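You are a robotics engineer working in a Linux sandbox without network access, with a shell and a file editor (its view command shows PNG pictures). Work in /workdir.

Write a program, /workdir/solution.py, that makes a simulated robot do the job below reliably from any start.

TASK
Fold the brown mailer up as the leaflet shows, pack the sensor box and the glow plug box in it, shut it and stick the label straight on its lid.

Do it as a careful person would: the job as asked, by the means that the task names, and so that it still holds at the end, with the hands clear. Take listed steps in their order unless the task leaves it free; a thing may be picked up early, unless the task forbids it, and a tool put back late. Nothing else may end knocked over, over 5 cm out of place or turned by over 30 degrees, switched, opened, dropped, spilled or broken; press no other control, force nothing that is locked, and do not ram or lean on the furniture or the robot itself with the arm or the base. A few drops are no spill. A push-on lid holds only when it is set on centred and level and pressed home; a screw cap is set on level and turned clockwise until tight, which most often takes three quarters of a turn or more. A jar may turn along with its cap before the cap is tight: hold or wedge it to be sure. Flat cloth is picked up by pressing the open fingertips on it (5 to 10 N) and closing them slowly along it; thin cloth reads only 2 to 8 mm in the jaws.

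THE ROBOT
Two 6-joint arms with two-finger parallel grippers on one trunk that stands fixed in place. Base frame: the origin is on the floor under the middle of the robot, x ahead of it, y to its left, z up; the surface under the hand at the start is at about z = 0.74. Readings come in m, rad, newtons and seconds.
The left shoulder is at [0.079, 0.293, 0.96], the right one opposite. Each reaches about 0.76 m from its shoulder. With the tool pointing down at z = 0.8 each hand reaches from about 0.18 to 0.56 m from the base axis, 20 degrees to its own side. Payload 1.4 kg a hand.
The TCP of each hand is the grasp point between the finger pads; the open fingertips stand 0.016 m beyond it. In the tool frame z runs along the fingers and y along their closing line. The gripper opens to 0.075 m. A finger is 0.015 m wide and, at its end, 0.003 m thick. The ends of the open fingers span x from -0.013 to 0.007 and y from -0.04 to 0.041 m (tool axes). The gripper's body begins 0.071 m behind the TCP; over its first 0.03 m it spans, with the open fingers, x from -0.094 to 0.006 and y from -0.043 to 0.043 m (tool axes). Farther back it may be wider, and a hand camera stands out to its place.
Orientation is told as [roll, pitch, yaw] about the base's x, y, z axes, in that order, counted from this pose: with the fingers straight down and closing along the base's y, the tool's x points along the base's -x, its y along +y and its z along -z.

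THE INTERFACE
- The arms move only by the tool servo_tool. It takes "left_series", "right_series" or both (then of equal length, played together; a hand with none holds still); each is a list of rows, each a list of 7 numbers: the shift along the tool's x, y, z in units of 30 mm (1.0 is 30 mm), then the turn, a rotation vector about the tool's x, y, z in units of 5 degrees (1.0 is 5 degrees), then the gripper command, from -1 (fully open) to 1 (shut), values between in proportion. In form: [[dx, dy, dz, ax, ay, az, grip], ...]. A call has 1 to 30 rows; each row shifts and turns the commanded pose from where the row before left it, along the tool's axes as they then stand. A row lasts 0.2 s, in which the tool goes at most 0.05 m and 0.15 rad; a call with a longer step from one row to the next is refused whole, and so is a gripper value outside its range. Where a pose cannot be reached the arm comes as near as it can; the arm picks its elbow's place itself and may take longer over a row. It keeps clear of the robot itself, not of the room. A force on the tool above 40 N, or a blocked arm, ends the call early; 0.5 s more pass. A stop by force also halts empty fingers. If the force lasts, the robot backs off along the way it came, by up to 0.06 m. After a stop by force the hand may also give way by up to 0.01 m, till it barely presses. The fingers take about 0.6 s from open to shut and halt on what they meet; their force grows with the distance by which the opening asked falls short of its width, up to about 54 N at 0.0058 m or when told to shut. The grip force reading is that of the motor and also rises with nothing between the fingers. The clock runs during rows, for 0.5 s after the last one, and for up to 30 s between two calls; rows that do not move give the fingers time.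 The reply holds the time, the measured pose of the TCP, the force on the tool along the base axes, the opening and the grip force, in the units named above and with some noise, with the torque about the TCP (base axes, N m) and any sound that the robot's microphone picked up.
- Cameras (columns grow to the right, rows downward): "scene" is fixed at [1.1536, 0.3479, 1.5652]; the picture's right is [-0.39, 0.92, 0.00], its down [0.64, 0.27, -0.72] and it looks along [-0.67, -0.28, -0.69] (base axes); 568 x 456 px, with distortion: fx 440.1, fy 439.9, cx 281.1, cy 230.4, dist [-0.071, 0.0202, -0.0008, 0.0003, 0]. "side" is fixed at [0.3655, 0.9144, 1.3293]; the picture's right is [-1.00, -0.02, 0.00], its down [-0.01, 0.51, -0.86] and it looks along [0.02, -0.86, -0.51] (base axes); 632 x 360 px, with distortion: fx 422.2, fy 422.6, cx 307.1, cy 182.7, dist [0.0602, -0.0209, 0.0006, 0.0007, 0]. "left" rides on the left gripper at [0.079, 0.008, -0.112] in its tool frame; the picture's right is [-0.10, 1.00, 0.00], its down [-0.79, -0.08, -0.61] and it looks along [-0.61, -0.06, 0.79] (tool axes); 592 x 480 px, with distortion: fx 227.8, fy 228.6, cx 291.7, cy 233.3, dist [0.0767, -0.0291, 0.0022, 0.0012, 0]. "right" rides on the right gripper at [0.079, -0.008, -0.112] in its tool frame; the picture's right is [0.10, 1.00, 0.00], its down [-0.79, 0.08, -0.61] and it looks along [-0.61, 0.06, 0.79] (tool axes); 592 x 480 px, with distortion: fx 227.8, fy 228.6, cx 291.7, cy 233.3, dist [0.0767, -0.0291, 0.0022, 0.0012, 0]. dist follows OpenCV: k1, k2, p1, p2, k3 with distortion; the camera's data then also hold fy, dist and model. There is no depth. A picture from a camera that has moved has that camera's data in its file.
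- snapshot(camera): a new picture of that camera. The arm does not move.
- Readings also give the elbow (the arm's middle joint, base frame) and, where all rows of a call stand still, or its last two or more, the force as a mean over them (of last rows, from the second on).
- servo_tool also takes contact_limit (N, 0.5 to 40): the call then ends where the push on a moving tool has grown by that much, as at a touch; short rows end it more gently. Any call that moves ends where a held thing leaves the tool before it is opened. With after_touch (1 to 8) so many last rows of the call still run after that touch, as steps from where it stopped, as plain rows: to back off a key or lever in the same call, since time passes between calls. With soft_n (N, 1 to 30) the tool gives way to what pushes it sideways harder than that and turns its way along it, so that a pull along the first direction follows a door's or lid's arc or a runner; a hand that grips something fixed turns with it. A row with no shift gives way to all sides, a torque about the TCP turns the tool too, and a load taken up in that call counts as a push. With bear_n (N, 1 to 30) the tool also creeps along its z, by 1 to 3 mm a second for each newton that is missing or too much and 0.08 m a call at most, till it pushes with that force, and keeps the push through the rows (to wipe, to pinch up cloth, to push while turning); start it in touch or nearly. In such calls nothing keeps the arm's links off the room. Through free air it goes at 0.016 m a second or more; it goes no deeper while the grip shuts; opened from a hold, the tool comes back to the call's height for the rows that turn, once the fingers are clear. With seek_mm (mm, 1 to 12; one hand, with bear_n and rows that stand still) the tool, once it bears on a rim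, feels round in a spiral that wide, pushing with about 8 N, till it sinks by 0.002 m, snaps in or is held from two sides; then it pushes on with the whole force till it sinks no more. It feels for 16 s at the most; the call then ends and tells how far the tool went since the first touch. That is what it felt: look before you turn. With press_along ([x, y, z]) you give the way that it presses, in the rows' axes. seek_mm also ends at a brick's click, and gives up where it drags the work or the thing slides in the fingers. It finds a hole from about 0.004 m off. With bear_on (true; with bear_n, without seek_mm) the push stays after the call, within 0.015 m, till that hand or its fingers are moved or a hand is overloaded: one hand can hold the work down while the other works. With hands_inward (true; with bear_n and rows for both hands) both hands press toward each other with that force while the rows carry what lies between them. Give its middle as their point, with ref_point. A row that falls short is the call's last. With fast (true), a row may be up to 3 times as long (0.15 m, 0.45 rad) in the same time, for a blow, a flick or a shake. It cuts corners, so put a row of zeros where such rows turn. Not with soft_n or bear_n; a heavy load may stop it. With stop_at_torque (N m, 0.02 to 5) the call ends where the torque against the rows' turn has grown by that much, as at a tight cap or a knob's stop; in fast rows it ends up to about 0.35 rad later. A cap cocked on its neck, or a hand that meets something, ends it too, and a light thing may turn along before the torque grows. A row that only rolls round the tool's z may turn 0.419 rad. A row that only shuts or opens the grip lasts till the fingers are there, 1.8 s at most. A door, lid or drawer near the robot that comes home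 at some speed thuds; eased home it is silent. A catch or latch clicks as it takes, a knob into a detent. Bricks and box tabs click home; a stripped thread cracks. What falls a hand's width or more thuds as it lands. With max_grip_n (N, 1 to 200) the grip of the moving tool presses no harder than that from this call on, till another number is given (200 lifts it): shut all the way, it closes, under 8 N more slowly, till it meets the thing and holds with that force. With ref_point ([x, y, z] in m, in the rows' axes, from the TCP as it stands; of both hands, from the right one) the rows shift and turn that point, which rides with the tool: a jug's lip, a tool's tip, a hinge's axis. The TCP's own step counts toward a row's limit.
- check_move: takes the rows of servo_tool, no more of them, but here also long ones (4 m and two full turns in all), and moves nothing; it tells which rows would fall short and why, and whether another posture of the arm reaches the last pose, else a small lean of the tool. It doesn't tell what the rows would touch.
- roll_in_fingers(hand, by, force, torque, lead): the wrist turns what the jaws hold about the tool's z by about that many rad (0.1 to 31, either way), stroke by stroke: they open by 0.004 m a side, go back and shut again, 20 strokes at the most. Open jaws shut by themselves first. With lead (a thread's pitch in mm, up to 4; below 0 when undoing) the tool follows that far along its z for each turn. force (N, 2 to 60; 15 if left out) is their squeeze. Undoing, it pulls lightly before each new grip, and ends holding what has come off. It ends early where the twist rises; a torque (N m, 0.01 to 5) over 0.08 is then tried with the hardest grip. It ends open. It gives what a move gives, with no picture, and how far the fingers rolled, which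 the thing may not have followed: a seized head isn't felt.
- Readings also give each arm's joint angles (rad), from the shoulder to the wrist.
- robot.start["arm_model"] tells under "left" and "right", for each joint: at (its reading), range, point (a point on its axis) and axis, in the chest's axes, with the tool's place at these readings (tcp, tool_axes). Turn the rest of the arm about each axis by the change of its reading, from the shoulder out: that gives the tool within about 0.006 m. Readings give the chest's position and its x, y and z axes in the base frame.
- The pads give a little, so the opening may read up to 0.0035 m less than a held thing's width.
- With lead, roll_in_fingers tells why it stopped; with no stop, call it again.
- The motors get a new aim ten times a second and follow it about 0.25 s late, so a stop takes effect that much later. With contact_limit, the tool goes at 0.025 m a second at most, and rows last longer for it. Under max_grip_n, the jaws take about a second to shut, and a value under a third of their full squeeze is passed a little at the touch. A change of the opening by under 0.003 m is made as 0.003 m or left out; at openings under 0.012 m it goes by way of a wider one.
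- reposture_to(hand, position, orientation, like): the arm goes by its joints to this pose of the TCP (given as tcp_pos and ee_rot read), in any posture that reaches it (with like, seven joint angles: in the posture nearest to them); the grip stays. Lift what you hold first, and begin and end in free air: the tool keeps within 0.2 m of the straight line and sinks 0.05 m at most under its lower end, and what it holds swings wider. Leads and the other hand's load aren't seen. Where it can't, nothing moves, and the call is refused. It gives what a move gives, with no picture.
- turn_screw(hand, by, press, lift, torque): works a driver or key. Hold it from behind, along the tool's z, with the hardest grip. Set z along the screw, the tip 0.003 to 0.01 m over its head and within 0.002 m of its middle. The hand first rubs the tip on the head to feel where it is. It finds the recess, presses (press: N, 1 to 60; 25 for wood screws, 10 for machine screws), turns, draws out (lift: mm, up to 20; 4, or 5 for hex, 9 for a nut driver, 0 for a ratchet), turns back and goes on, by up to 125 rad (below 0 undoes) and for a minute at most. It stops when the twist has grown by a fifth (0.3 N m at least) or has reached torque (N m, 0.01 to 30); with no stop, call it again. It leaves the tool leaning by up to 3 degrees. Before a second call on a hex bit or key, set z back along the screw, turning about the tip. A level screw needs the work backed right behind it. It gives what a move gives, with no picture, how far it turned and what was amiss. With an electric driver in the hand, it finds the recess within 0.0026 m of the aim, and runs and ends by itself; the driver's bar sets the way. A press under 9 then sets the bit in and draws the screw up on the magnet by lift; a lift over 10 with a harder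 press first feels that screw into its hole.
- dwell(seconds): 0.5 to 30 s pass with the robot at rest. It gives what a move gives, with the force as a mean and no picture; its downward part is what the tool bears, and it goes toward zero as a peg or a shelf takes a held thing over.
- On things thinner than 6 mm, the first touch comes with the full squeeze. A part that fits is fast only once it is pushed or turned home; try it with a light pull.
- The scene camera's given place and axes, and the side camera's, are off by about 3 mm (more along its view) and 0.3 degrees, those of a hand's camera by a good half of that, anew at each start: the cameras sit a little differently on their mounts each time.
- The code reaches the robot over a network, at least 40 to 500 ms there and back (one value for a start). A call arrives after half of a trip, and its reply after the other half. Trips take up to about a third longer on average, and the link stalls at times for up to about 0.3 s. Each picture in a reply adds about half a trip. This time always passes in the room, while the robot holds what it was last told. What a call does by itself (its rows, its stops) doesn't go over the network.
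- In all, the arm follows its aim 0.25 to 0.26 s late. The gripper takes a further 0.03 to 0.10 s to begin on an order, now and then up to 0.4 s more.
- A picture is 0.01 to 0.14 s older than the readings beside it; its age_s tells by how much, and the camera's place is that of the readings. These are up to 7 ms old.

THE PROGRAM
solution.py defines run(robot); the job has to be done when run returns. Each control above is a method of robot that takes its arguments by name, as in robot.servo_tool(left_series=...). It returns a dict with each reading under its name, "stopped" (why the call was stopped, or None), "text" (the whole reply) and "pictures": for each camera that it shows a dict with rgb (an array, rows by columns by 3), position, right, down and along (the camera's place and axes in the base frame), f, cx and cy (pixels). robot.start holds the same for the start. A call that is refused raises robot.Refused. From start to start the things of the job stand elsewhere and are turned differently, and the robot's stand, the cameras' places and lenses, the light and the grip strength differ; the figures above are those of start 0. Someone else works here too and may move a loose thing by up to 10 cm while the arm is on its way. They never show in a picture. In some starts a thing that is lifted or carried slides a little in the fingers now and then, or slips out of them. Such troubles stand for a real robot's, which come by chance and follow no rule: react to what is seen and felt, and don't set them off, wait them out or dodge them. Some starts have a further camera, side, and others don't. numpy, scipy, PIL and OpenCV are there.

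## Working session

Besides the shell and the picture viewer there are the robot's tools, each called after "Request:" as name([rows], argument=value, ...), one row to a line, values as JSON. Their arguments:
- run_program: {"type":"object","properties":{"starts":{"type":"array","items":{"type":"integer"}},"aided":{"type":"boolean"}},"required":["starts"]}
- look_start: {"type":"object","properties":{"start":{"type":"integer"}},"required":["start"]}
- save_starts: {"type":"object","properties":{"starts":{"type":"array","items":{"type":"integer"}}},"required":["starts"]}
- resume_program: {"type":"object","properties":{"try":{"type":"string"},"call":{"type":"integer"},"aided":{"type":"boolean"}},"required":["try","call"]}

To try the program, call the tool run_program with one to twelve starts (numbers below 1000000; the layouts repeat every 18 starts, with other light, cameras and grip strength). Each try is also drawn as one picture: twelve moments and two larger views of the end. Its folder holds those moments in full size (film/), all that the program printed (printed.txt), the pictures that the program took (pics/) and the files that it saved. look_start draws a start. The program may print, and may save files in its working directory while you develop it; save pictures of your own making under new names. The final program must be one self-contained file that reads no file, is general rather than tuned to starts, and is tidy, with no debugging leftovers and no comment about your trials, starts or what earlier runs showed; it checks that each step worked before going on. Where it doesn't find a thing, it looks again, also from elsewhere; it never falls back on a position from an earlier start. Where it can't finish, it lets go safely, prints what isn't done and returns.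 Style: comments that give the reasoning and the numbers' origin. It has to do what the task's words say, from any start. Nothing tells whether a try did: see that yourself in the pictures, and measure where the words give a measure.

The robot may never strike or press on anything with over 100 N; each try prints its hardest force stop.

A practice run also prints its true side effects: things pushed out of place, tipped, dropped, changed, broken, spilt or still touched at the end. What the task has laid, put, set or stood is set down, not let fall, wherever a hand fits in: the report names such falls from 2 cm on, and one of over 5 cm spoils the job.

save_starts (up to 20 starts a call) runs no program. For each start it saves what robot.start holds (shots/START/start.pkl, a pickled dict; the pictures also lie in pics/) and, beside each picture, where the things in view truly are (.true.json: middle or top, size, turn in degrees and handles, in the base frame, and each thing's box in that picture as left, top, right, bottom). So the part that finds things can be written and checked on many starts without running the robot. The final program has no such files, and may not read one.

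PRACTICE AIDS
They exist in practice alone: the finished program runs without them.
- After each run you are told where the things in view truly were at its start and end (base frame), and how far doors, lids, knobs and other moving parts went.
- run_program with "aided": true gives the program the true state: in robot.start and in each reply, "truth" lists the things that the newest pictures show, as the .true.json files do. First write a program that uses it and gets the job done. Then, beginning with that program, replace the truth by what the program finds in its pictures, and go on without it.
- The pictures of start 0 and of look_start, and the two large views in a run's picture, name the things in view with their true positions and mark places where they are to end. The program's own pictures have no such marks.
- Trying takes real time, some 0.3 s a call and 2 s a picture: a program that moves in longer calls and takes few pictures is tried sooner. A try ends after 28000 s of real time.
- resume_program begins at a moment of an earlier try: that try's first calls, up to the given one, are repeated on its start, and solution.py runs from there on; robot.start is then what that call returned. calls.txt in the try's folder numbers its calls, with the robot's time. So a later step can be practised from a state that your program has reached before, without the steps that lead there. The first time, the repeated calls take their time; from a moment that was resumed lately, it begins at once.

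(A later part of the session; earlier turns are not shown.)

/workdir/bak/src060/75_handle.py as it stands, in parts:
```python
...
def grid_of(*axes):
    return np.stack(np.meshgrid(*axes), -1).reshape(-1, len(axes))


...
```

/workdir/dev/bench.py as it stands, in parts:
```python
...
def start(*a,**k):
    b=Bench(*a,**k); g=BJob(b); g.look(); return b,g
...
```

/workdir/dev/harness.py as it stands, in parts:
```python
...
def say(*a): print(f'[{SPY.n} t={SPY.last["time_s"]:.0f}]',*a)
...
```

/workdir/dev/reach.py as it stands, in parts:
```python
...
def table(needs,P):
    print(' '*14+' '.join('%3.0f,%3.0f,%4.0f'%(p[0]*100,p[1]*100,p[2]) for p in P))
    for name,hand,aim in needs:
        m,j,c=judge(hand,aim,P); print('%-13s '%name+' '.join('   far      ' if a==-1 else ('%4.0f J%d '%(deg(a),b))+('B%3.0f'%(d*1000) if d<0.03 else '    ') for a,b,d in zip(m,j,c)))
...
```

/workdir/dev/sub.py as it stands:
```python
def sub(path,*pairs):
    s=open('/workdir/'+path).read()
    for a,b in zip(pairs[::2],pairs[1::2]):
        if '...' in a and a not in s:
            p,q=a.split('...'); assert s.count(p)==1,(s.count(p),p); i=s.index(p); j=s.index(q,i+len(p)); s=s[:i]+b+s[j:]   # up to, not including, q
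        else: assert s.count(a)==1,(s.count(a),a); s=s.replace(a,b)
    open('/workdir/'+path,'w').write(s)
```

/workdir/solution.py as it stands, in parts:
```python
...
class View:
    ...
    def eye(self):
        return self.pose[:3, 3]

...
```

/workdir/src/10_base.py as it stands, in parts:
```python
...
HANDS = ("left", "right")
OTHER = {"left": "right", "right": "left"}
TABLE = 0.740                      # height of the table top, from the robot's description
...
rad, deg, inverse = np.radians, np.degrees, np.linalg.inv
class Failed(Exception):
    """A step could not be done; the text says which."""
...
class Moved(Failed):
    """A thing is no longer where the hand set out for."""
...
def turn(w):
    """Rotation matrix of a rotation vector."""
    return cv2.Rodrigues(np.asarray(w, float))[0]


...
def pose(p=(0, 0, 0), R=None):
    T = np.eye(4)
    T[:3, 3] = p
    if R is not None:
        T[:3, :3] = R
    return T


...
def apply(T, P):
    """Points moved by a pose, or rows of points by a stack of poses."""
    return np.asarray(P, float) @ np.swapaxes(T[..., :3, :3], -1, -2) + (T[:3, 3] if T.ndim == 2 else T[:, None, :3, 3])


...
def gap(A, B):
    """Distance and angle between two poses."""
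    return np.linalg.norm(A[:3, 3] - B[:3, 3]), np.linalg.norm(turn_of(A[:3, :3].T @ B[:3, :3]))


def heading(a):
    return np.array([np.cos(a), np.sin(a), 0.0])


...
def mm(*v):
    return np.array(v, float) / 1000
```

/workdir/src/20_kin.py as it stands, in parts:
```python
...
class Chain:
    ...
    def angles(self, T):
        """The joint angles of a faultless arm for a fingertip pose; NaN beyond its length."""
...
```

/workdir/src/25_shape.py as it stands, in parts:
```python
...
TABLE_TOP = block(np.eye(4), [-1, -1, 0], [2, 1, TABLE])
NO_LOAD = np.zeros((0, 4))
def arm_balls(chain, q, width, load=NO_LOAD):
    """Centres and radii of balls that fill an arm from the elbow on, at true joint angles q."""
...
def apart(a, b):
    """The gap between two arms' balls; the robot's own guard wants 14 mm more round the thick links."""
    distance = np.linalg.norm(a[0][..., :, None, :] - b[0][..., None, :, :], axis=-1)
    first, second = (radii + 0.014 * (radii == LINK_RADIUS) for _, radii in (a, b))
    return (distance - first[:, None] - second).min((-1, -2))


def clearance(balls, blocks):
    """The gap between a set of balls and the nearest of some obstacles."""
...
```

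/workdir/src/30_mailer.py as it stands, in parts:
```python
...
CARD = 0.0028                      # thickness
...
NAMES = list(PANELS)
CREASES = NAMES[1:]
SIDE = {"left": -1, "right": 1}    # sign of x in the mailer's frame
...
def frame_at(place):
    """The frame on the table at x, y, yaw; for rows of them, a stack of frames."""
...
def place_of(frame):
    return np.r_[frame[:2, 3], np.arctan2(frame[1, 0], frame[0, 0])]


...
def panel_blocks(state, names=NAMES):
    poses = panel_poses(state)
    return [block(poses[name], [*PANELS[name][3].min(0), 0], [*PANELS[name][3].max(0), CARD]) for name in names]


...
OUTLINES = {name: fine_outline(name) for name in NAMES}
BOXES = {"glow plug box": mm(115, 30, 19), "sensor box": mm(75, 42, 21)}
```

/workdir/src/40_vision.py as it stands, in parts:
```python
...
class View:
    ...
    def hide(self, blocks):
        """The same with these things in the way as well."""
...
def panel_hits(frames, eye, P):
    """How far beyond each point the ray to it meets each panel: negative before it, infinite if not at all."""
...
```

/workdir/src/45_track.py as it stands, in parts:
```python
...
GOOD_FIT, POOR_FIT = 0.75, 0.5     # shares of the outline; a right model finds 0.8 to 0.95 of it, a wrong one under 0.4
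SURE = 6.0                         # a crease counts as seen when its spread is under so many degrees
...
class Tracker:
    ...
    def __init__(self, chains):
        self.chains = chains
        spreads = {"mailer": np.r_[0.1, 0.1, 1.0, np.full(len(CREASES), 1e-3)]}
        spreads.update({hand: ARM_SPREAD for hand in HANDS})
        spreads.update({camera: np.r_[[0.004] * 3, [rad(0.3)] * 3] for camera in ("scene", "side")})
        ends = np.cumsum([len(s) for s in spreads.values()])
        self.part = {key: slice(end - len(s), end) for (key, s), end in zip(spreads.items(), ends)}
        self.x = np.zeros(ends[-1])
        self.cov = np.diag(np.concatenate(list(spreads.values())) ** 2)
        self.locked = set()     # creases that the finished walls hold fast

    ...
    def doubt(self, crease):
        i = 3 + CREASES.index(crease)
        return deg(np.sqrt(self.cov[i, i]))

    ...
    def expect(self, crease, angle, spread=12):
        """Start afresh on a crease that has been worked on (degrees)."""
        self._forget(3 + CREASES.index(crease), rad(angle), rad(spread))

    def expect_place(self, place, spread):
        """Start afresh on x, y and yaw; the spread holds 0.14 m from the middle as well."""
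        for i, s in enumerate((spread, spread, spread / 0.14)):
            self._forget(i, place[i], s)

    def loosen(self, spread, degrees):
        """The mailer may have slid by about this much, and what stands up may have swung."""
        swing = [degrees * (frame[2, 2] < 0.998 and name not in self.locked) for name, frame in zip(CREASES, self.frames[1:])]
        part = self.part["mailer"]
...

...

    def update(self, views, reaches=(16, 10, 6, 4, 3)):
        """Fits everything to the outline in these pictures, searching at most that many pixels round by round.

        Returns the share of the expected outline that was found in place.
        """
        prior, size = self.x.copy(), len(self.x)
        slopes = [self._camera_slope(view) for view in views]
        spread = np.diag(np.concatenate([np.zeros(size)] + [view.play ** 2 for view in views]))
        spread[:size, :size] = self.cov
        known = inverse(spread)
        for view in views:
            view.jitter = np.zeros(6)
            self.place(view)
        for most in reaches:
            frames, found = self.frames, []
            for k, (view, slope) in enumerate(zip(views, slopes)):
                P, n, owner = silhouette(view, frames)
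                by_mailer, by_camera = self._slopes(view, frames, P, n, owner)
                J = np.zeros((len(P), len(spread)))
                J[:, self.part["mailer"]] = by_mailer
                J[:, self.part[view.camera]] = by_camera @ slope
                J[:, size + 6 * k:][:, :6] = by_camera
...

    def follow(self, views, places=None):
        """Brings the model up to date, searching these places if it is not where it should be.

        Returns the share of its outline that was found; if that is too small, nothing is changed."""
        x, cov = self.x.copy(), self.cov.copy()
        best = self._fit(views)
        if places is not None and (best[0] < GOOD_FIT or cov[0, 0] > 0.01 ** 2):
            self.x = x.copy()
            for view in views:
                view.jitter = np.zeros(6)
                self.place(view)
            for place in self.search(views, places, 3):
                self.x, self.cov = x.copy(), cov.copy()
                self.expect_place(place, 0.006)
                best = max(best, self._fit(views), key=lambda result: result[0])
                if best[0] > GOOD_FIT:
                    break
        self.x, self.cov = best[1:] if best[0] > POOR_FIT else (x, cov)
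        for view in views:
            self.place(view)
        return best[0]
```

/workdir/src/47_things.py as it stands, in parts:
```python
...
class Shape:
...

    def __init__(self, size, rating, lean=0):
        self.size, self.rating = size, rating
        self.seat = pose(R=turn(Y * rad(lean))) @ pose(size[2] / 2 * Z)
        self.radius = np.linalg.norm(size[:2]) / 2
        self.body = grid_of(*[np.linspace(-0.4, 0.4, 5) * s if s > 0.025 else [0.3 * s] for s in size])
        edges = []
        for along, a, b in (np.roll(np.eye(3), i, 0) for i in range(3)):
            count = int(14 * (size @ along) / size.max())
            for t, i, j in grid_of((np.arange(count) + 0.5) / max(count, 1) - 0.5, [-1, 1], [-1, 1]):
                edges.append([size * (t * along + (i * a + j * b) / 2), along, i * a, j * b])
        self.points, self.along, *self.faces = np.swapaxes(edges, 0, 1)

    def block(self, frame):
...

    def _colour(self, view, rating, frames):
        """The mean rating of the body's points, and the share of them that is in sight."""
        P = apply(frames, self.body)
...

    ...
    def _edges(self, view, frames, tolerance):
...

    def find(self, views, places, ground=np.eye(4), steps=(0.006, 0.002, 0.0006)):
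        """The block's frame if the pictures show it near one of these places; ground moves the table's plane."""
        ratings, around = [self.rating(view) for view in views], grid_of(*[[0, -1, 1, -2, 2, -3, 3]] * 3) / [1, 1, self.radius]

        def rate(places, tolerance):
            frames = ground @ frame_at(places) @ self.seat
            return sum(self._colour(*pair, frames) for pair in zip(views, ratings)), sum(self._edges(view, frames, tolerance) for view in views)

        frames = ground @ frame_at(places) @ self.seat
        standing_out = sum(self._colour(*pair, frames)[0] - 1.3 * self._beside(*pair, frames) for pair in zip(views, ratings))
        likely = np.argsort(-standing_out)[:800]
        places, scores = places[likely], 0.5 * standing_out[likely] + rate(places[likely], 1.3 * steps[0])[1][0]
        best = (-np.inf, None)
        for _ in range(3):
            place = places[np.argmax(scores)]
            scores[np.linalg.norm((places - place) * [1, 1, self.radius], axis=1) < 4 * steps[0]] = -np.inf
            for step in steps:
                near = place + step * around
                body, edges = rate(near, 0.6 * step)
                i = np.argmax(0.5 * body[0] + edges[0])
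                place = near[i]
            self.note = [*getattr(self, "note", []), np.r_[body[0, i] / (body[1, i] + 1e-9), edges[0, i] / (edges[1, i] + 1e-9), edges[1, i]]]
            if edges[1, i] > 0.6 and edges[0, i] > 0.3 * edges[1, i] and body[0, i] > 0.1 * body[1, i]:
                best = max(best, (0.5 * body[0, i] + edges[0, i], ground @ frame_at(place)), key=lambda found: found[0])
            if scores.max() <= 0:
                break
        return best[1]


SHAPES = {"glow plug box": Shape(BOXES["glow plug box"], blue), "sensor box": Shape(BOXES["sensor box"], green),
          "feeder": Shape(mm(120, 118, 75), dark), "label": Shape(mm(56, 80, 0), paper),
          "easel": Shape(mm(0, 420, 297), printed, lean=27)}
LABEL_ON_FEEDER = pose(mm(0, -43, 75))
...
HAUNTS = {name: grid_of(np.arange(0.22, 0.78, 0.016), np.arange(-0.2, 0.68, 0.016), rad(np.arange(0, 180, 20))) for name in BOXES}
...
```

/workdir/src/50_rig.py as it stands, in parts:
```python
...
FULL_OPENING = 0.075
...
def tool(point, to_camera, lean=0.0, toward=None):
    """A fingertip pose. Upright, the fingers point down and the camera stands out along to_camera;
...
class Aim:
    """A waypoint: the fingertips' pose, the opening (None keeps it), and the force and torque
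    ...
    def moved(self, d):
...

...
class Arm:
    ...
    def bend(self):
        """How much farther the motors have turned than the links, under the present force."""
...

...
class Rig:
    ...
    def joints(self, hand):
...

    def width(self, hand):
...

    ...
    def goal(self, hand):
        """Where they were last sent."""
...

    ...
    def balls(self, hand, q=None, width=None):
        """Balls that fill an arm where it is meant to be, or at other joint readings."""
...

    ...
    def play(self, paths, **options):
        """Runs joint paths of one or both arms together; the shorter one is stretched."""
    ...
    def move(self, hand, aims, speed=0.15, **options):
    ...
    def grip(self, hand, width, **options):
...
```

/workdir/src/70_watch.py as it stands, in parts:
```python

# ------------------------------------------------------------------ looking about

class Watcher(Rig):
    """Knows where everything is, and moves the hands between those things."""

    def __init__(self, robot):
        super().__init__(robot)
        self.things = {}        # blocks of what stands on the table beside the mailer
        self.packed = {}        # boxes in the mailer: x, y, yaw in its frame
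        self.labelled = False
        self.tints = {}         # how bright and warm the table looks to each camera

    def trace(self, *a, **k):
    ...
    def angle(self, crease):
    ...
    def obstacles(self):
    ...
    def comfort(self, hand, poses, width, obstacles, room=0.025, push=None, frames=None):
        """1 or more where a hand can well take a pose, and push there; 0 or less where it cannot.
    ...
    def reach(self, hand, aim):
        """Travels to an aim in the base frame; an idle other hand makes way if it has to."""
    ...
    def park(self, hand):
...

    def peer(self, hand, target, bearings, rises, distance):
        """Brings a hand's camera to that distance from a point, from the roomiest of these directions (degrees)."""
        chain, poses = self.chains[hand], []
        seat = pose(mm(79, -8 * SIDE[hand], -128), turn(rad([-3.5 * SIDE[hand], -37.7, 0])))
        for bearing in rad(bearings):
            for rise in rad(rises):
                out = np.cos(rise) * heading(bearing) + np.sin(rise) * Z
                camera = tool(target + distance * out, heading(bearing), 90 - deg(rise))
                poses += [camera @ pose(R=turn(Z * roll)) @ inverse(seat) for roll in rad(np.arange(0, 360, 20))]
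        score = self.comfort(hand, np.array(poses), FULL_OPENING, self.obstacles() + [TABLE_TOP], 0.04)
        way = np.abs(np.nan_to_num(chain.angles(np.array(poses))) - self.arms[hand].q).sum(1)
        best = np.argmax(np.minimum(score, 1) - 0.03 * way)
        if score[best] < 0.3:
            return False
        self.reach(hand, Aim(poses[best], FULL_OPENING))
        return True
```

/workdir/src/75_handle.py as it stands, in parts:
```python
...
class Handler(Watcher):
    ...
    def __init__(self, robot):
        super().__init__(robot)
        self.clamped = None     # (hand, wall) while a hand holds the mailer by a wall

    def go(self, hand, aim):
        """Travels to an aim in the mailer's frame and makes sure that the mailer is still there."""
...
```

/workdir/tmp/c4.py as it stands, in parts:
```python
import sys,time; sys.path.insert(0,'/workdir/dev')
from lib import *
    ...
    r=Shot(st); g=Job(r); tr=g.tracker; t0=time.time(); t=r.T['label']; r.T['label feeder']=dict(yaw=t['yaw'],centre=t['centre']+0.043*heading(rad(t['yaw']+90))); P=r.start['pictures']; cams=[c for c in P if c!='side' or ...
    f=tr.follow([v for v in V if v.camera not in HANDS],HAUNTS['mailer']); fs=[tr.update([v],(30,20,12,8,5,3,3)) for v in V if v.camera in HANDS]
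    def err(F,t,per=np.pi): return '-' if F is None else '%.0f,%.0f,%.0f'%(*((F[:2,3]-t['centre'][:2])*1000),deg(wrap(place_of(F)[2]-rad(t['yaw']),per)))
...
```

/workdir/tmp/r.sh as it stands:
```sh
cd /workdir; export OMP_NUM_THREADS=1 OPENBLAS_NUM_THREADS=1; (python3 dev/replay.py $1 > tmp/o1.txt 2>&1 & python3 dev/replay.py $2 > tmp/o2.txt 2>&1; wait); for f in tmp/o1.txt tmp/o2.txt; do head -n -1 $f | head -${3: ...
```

```bash
cd /workdir && cat > tmp/e.py <<'EOF'
import sys; sys.path.insert(0,'/workdir/dev')
from sub import sub
sub('src/47_things.py',
"        def rate(places, tolerance):...        frames = ground @ frame_at(places) @ self.seat\n        standing_out",'''        def rate(places, tolerance, weights):
            frames = ground @ frame_at(places) @ self.seat
            return (np.tensordot(weights, [self._colour(*pair, frames) for pair in zip(views, ratings)], 1),
                    np.tensordot(weights, [self._edges(view, frames, tolerance) for view in views], 1))

''',"rate(places[likely], 1.3 * steps[0])[1][0]","rate(places[likely], 1.3 * self.step, np.ones(len(views)))[1][0]",
"ground=np.eye(4), steps=(0.006, 0.002, 0.0006)):","ground=np.eye(4)):",
"4 * steps[0]] = -np.inf\n            for step in steps:",'''4 * self.step] = -np.inf
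            # The cameras disagree by some mm, so the one that sees the thing largest has the say.
            weights = np.array([view.focal[0] / gap(view.pose, ground @ frame_at(place))[0] / 400 for view in views]) ** 2
            for step in self.step / np.array([1, 3, 10]):''',"rate(near, 0.6 * step)","rate(near, 0.6 * step, weights)",
"rating, lean=0):\n        self.size, self.rating = size, rating","rating, lean=0, step=0.006):\n        self.size, self.rating, self.step = size, rating, step","lean=27)","lean=27, step=0.012)")
sub('src/45_track.py','reaches=(16, 10, 6, 4, 3)):','):'.replace('):','XX'),', XX','):','for most in reaches:','for most in (30, 18, 11, 7, 4, 3):',
'searching at most that many pixels round by round','searching ever fewer pixels round by round',
'def follow(self, views, places=None):','def follow(self, views, places=None, enough=POOR_FIT):','if best[0] > POOR_FIT else','if best[0] > enough else',
"if that is too small, nothing","if that is not enough, nothing",
"        self.locked = set()     # creases that the finished walls hold fast","        self.locked = set()     # creases that cannot move",
"    def expect_place(",'''    def lock(self, crease, angle):
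        self.expect(crease, angle, 0.5)
        self.locked.add(crease)

    def expect_place(''')
sub('src/70_watch.py',"        self.labelled = False\n","        self.label = None       # x, y, yaw of the label on the lid, likewise\n",
"# ------------------------------------------------------------------ looking about\n",'''# ------------------------------------------------------------------ looking about

NEARBY = grid_of(*[np.arange(-0.12, 0.13, 0.03)] * 2, rad(np.arange(-45, 46, 15)))    # someone may move a thing by 10 cm
INSIDE = frame_at(grid_of(np.arange(-0.045, 0.05, 0.015), np.arange(-0.036, 0.04, 0.012), rad(np.arange(0, 180, 15)))) - pose(TABLE * Z) + np.eye(4)
# Poses of the left hand over the blank's middle that turn each joint well: place, camera's heading, lean, its heading.
CALIBRATION = [(mm(0, 40, 150), 180, 0, 0), (mm(20, 40, 110), 130, 35, 130), (mm(0, 70, 120), 80, 20, 160),
               (mm(40, 80, 110), 160, 45, 75), (mm(-30, 40, 110), 220, 35, 120), (mm(0, 120, 100), 170, 25, -110)]

''',
"        self.reach(hand, Aim(poses[best], FULL_OPENING))\n        return True\n",'''        try:
            return self.reach(hand, Aim(poses[best], 0))
        except Blocked:
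            return False

    # -------------------------------------------------------------- the mailer

    def views(self, *cameras):
        return [self.view(camera) for camera in (*self.fixed_cameras, *(cameras or HANDS))]

    def glance(self, hand):
        """A picture from where a hand has just come to; the other cameras help if the mailer is not as expected."""
        self.tracker.loosen(0.0015, 1)
        if self.tracker.follow([self.view(hand)], enough=0.7) <= 0.7:
            self.tracker.loosen(0.005, 2.5)
            if self.tracker.follow(self.views(), self.tracker["mailer"][:3] + NEARBY) <= POOR_FIT:
                raise Moved("the mailer is not where it was")

    def look(self):
        """Brings the mailer's model up to date, and looks again from elsewhere while any of it is in doubt."""
        self.tracker.loosen(0.004, 2.5)
        for tries in range(5):
            fit = self.tracker.follow(self.views(), self.tracker["mailer"][:3] + NEARBY if tries < 2 else HAUNTS["mailer"])
            panel = next((crease for crease in CREASES if self.tracker.doubt(crease) > SURE), "floor")
            self.trace(f"look {fit:.2f} {panel}")
            if fit > (0.68 if tries < 2 else POOR_FIT) and (panel == "floor" or tries >= 2):
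                return
            if fit <= POOR_FIT:
                self.withdraw()
                self.tracker.loosen(0.01, 7)
                if tries == 0:
                    self.park_both()
                    continue
            frames = self.tracker.frames
            target = apply(frames[NAMES.index(panel)], OUTLINES[panel].mean(0))
            free = sorted((hand for hand in HANDS if not self.arms[hand].push.any()), key=lambda hand: (hand in panel) == tries % 2)
            rises = (35, 50) if tries % 2 else (60, 78)
            bearings = [b for b in range(0, 360, 30) if panel_hits(
                frames, target + 0.3 * heading(rad(b)) + 0.3 * np.tan(rad(rises[0])) * Z, target[None]).min() > -0.005]
            any(self.peer(hand, target, bearings or [180], rises, 0.24 if fit > POOR_FIT else 0.4) for hand in free)
        raise Failed("the mailer cannot be made out")

    def calibrate(self, hand):
        """Pictures of the flat blank from six postures show the arm's errors to about 1 mm."""
        chain, flip = self.chains[hand], np.array([1, -SIDE[hand], 1])
        for offset, camera, lean, toward in CALIBRATION:
            # Where a pose over the blank is too tight, one nearer to the arm's own ground does as well.
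            middles = np.linspace(self.tracker.frame[:3, 3], flip * [0.37, 0.12, TABLE + 0.02], 8)
            poses = np.array([tool(m + flip * offset, flip * heading(rad(camera)), lean, flip * heading(rad(toward))) for m in middles])
            with suppress(Failed):
                self.reach(hand, Aim(poses[np.argmax(self.comfort(hand, poses, 0, self.obstacles(), 0.04).clip(max=0.7))], 0))
                fit = self.tracker.follow([self.view(hand)])
                self.trace(f"cal {fit:.2f}")
        self.park(hand)

    # -------------------------------------------------------------- the other things

    def spot(self, name, views, places, height=0.0):
        others = panel_blocks(self.tracker["mailer"]) + [thing for key, thing in self.things.items() if key != name]
        for view in views:
            view.hide(others)
        return SHAPES[name].find(views, places, pose(height * Z))

    def seek(self, name, hand, notice, views=None):
        """Takes pictures until notice finds a thing in them: first from here, then from above its part of the table."""
        if notice(views or self.views(hand)):
            return
        low, high = HAUNTS[name].min(0), HAUNTS[name].max(0)
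        targets = [inverse(self.things[name][0])[:3, 3]] if name in self.things else []
        targets += [np.r_[(low + (high - low) * [x, y, 0])[:2], TABLE] for x in (0.3, 0.65) for y in (0.5, 0.8, 0.2)]
        for target in targets:
            if self.peer(hand, target, range(90, 271, 30), (35, 50, 70), 0.33) and notice(self.views(hand)):
                return
        raise Failed(f"the {name} is nowhere to be seen")

    def notice_box(self, name, views):
        inside = None
        if self.angle("left outer") > 60:
            inside = self.spot(name, views, np.array([place_of(self.tracker.frame @ frame) for frame in INSIDE]), CARD + 0.0005)
        if inside is not None and np.all(np.abs((inverse(self.tracker.frame) @ inside)[:2, 3]) < mm(65, 48)):
            self.packed[name] = place_of(inverse(self.tracker.frame) @ inside)
            self.things.pop(name, None)
            return True
        frame = self.spot(name, views, HAUNTS[name])
        if frame is not None:
            self.things[name] = SHAPES[name].block(frame)
            self.packed.pop(name, None)
        return frame is not None

    def notice_label(self, views):
        """Finds the feeder, and on one of its four sides the label."""
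        feeder = self.spot("feeder", views, HAUNTS["feeder"])
        frames = [inverse(self.things["feeder"][0])] if "feeder" in self.things else []
        if feeder is not None:
            frames += [feeder @ pose(R=turn(Z * a)) @ LABEL_ON_FEEDER for a in rad([0, 90, 180, 270])]
        label = SHAPES["label"].find(views, np.array([place_of(frame) for frame in frames]), pose(0.075 * Z)) if frames else None
        if label is not None:
            self.things["feeder"] = block(label, mm(-62, -42, -75), mm(62, 105, 12))
        return label is not None

    def notice_easel(self, views):
        frame = self.spot("easel", views, HAUNTS["easel"])
        if frame is not None:
            self.things["easel"] = block(frame @ SHAPES["easel"].seat, mm(0, -210, -150), mm(10, 210, 150))
        return frame is not None

    def find_box(self, name, views=None):
        self.seek(name, "left", partial(self.notice_box, name), views)

    def find_label(self, views=None):
        self.seek("feeder", "right", self.notice_label, views)

    def survey(self):
        """Finds everything on the table, in the first pictures and with the hands drawn aside, and calibrates the arms."""
        self.tracker.locked = set(CREASES)
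        views = [self.view(camera, picture) for camera, picture in self.robot.start["pictures"].items()]
        self.park_both()
        views += self.views()
        if self.tracker.follow([view for view in views if view.camera not in HANDS], HAUNTS["mailer"]) <= POOR_FIT:
            self.look()
        views = [view for view in views if view.camera not in HANDS or self.tracker.follow([view]) > POOR_FIT]
        self.seek("easel", "right", self.notice_easel, views)
        self.find_label(views)
        for name in BOXES:
            self.find_box(name, views)
        self.park_both()
        for hand in HANDS:
            self.calibrate(hand)
        self.tracker.locked = set()
''',
'''        score = self.comfort(hand, np.array(poses), FULL_OPENING, self.obstacles() + [TABLE_TOP], 0.04)
        way = np.abs(np.nan_to_num(chain.angles(np.array(poses))) - self.arms[hand].q).sum(1)
        best = np.argmax(np.minimum(score, 1) - 0.03 * way)
''','''        q = np.nan_to_num(chain.angles(np.array(poses)))
        score = np.minimum(self.comfort(hand, np.array(poses), 0, self.obstacles() + [TABLE_TOP], 0.04),
                           apart(arm_balls(chain, q, 0), self.balls(OTHER[hand])) / 0.06)
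        best = np.argmax(np.minimum(score, 1) - 0.03 * np.abs(q - self.arms[hand].q).sum(1))
''',"if score[best] < 0.3:","if score[best] < 0.5:",
"    def peer(self",'''    def park_both(self):
        """Where the left hand finds no way at first, it will once the right one is gone."""
        for hand in ("left", "right", "left"):
            with suppress(Failed):
                self.park(hand)

    def withdraw(self):
        """Takes both hands off the work, from wherever a step has ended."""
        self.clamped = None
        for hand in sorted(HANDS, key=lambda hand: np.linalg.norm(self.arms[hand].push)):
            arm = self.arms[hand]
            if clearance(self.balls(hand), self.obstacles() + [TABLE_TOP]) > 0.015 and not arm.push.any():
                continue
            with suppress(Failed):
                self.play({hand: [np.r_[self.joints(hand) - arm.bend(), np.zeros(6), arm.width]] * 4})
                arm.load = NO_LOAD
                self.grip(hand, min(FULL_OPENING, self.width(hand) + 0.012), max_grip_n=200)
            for way in (-0.06 * self.goal(hand)[:3, 2], 0.06 * Z):
                with suppress(Failed):
                    self.move(hand, [Aim(self.goal(hand)).moved(way)], 0.08)
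                    break

    def peer(self''',"        self.tints = {} ","        self.clamped = None     # (hand, wall) while a hand holds the mailer by a wall\n        self.tints = {} ")
sub('src/75_handle.py',"    def withdraw(self):...    # -------------------------------------------------------------- finding room","",
"    def __init__(self, robot):...    def go(","")
EOF
python3 tmp/e.py; sed -i 's/tr.update(\[v\],(30,20,12,8,5,3,3))/tr.follow([v])/' dev/replay.py tmp/c4.py; sed -i "s/,\*\*({'steps.*else {}))/)/" tmp/c4.py
export OMP_NUM_THREADS=1 OPENBLAS_NUM_THREADS=1; (python3 tmp/c4.py no 0 1 2 3 4 5 6 7 8 > tmp/o1.txt 2>&1 & python3 tmp/c4.py no 9 10 11 12 13 14 15 16 17 > tmp/o2.txt 2>&1; wait); cat tmp/o1.txt tmp/o2.txt | sed 's/0\././g; s/([^)]*) | s/s/; s/([^)]*) | f/f/'; sh tmp/r.sh 060_start2 054_start0 0
```

```text
0 -3,-2,-0 | g -3,-2,1 s -2,0,-0 f -2,-3,-2 (.2 .4 2.1) | e 746,-72,-19 (.6 .4 1.5) 4s
1 8,-2,1 | g 6,1,1 s 4,-2,-1 f 13,3,-5 (.5 .3 1.8) | e 790,-0,-2 (.6 .6 .9) 4s
2 -1,2,0 | g -4,4,0 s -4,4,1 f 0,-1,1 (.1 .5 2.8) | e 732,-139,-6 (.5 .5 1.1) 4s
3 6,-7,-0 | g 3,-6,2 s 5,-4,2 f - (.6 .2 2.0) | e 753,63,0 (.6 .7 .9) 4s
4 2,-7,-1 | g 4,-5,1 s 348,-622,-10 f -5,-4,-4 (.1 .5 1.5) | e 762,144,-4 (.5 .5 .7) 4s
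5 2,2,-0 | g 2,2,-0 s 1,3,-1 f 2,2,-1 (.3 .6 3.2) | e 711,23,3 (.5 .6 1.5) 4s
6 4,7,1 | g 3,8,1 s 4,11,-1 f - (.5 .2 2.6) | e 815,80,-0 (.5 .5 1.2) 4s
7 1,-2,1 | g -3,-1,1 s -1,-1,-1 f 3,-1,-2 (.4 .5 2.4) | e 706,73,3 (.3 .6 1.9) 4s
8 -1,1,0 | g -1,6,1 s -1,3,0 f -1,0,2 (.5 .6 2.5) | e 642,-110,0 (.5 .5 1.5) 4s
9 -8,1,-1 | g -7,1,0 s -6,1,-0 f -8,-1,-1 (.4 .4 2.5) | e 642,94,12 (.7 .6 1.7) 4s
10 -9,-7,-0 | g -10,-6,1 s -10,-7,-0 f -9,-8,-0 (.6 .6 2.8) | e 620,-12,9 (.6 .6 2.2) 4s
11 -4,2,1 | g -3,2,1 s -3,6,1 f -5,1,-0 (.2 .5 2.6) | e 694,70,4 (.6 .6 1.1) 4s
12 -6,1,-0 | g -2,1,-0 s -7,1,1 f -9,-3,-1 (.7 .5 1.8) | e 754,220,-3 (.6 .5 1.4) 4s
13 4,-9,-0 | g 4,-5,1 s 2,-7,1 f 7,-8,4 (.5 .3 1.5) | e 758,-70,1 (.4 .5 1.3) 4s
14 -1,-5,0 | g -1,-2,1 s -2,-3,-1 f - (.4 .0 1.8) | e 686,215,0 (.1 .5 1.7) 4s
15 -0,-1,-0 | g - s 0,-2,2 f 8,-2,-0 (.3 .5 1.6) | e 714,48,4 (.2 .7 1.6) 4s
16 5,-6,-0 | g 5,-5,0 s 6,-3,1 f 6,-10,-1 (.2 .5 1.5) | e - (-.0 .7 1.8) 4s
17 -7,-8,-0 | g -7,-7,1 s -5,-8,-0 f -11,-9,0 (.6 .6 1.8) | e 714,129,0 (.3 .5 1.3) 4s
060_start2 cpu 32 fit 0.91 bias [ 2.23 -0.2   0.04] sd [1.22 1.12 0.4 ] creases [1 1 2 1 2 1 5 0 1 2 1 1 3 1 1 0]
054_start0 cpu 31 fit 0.94 bias [-1.54 -1.65 -0.11] sd [0.78 0.94 0.28] creases [1 1 2 1 1 1 1 0 2 2 3 0 1 0 3 2]
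```

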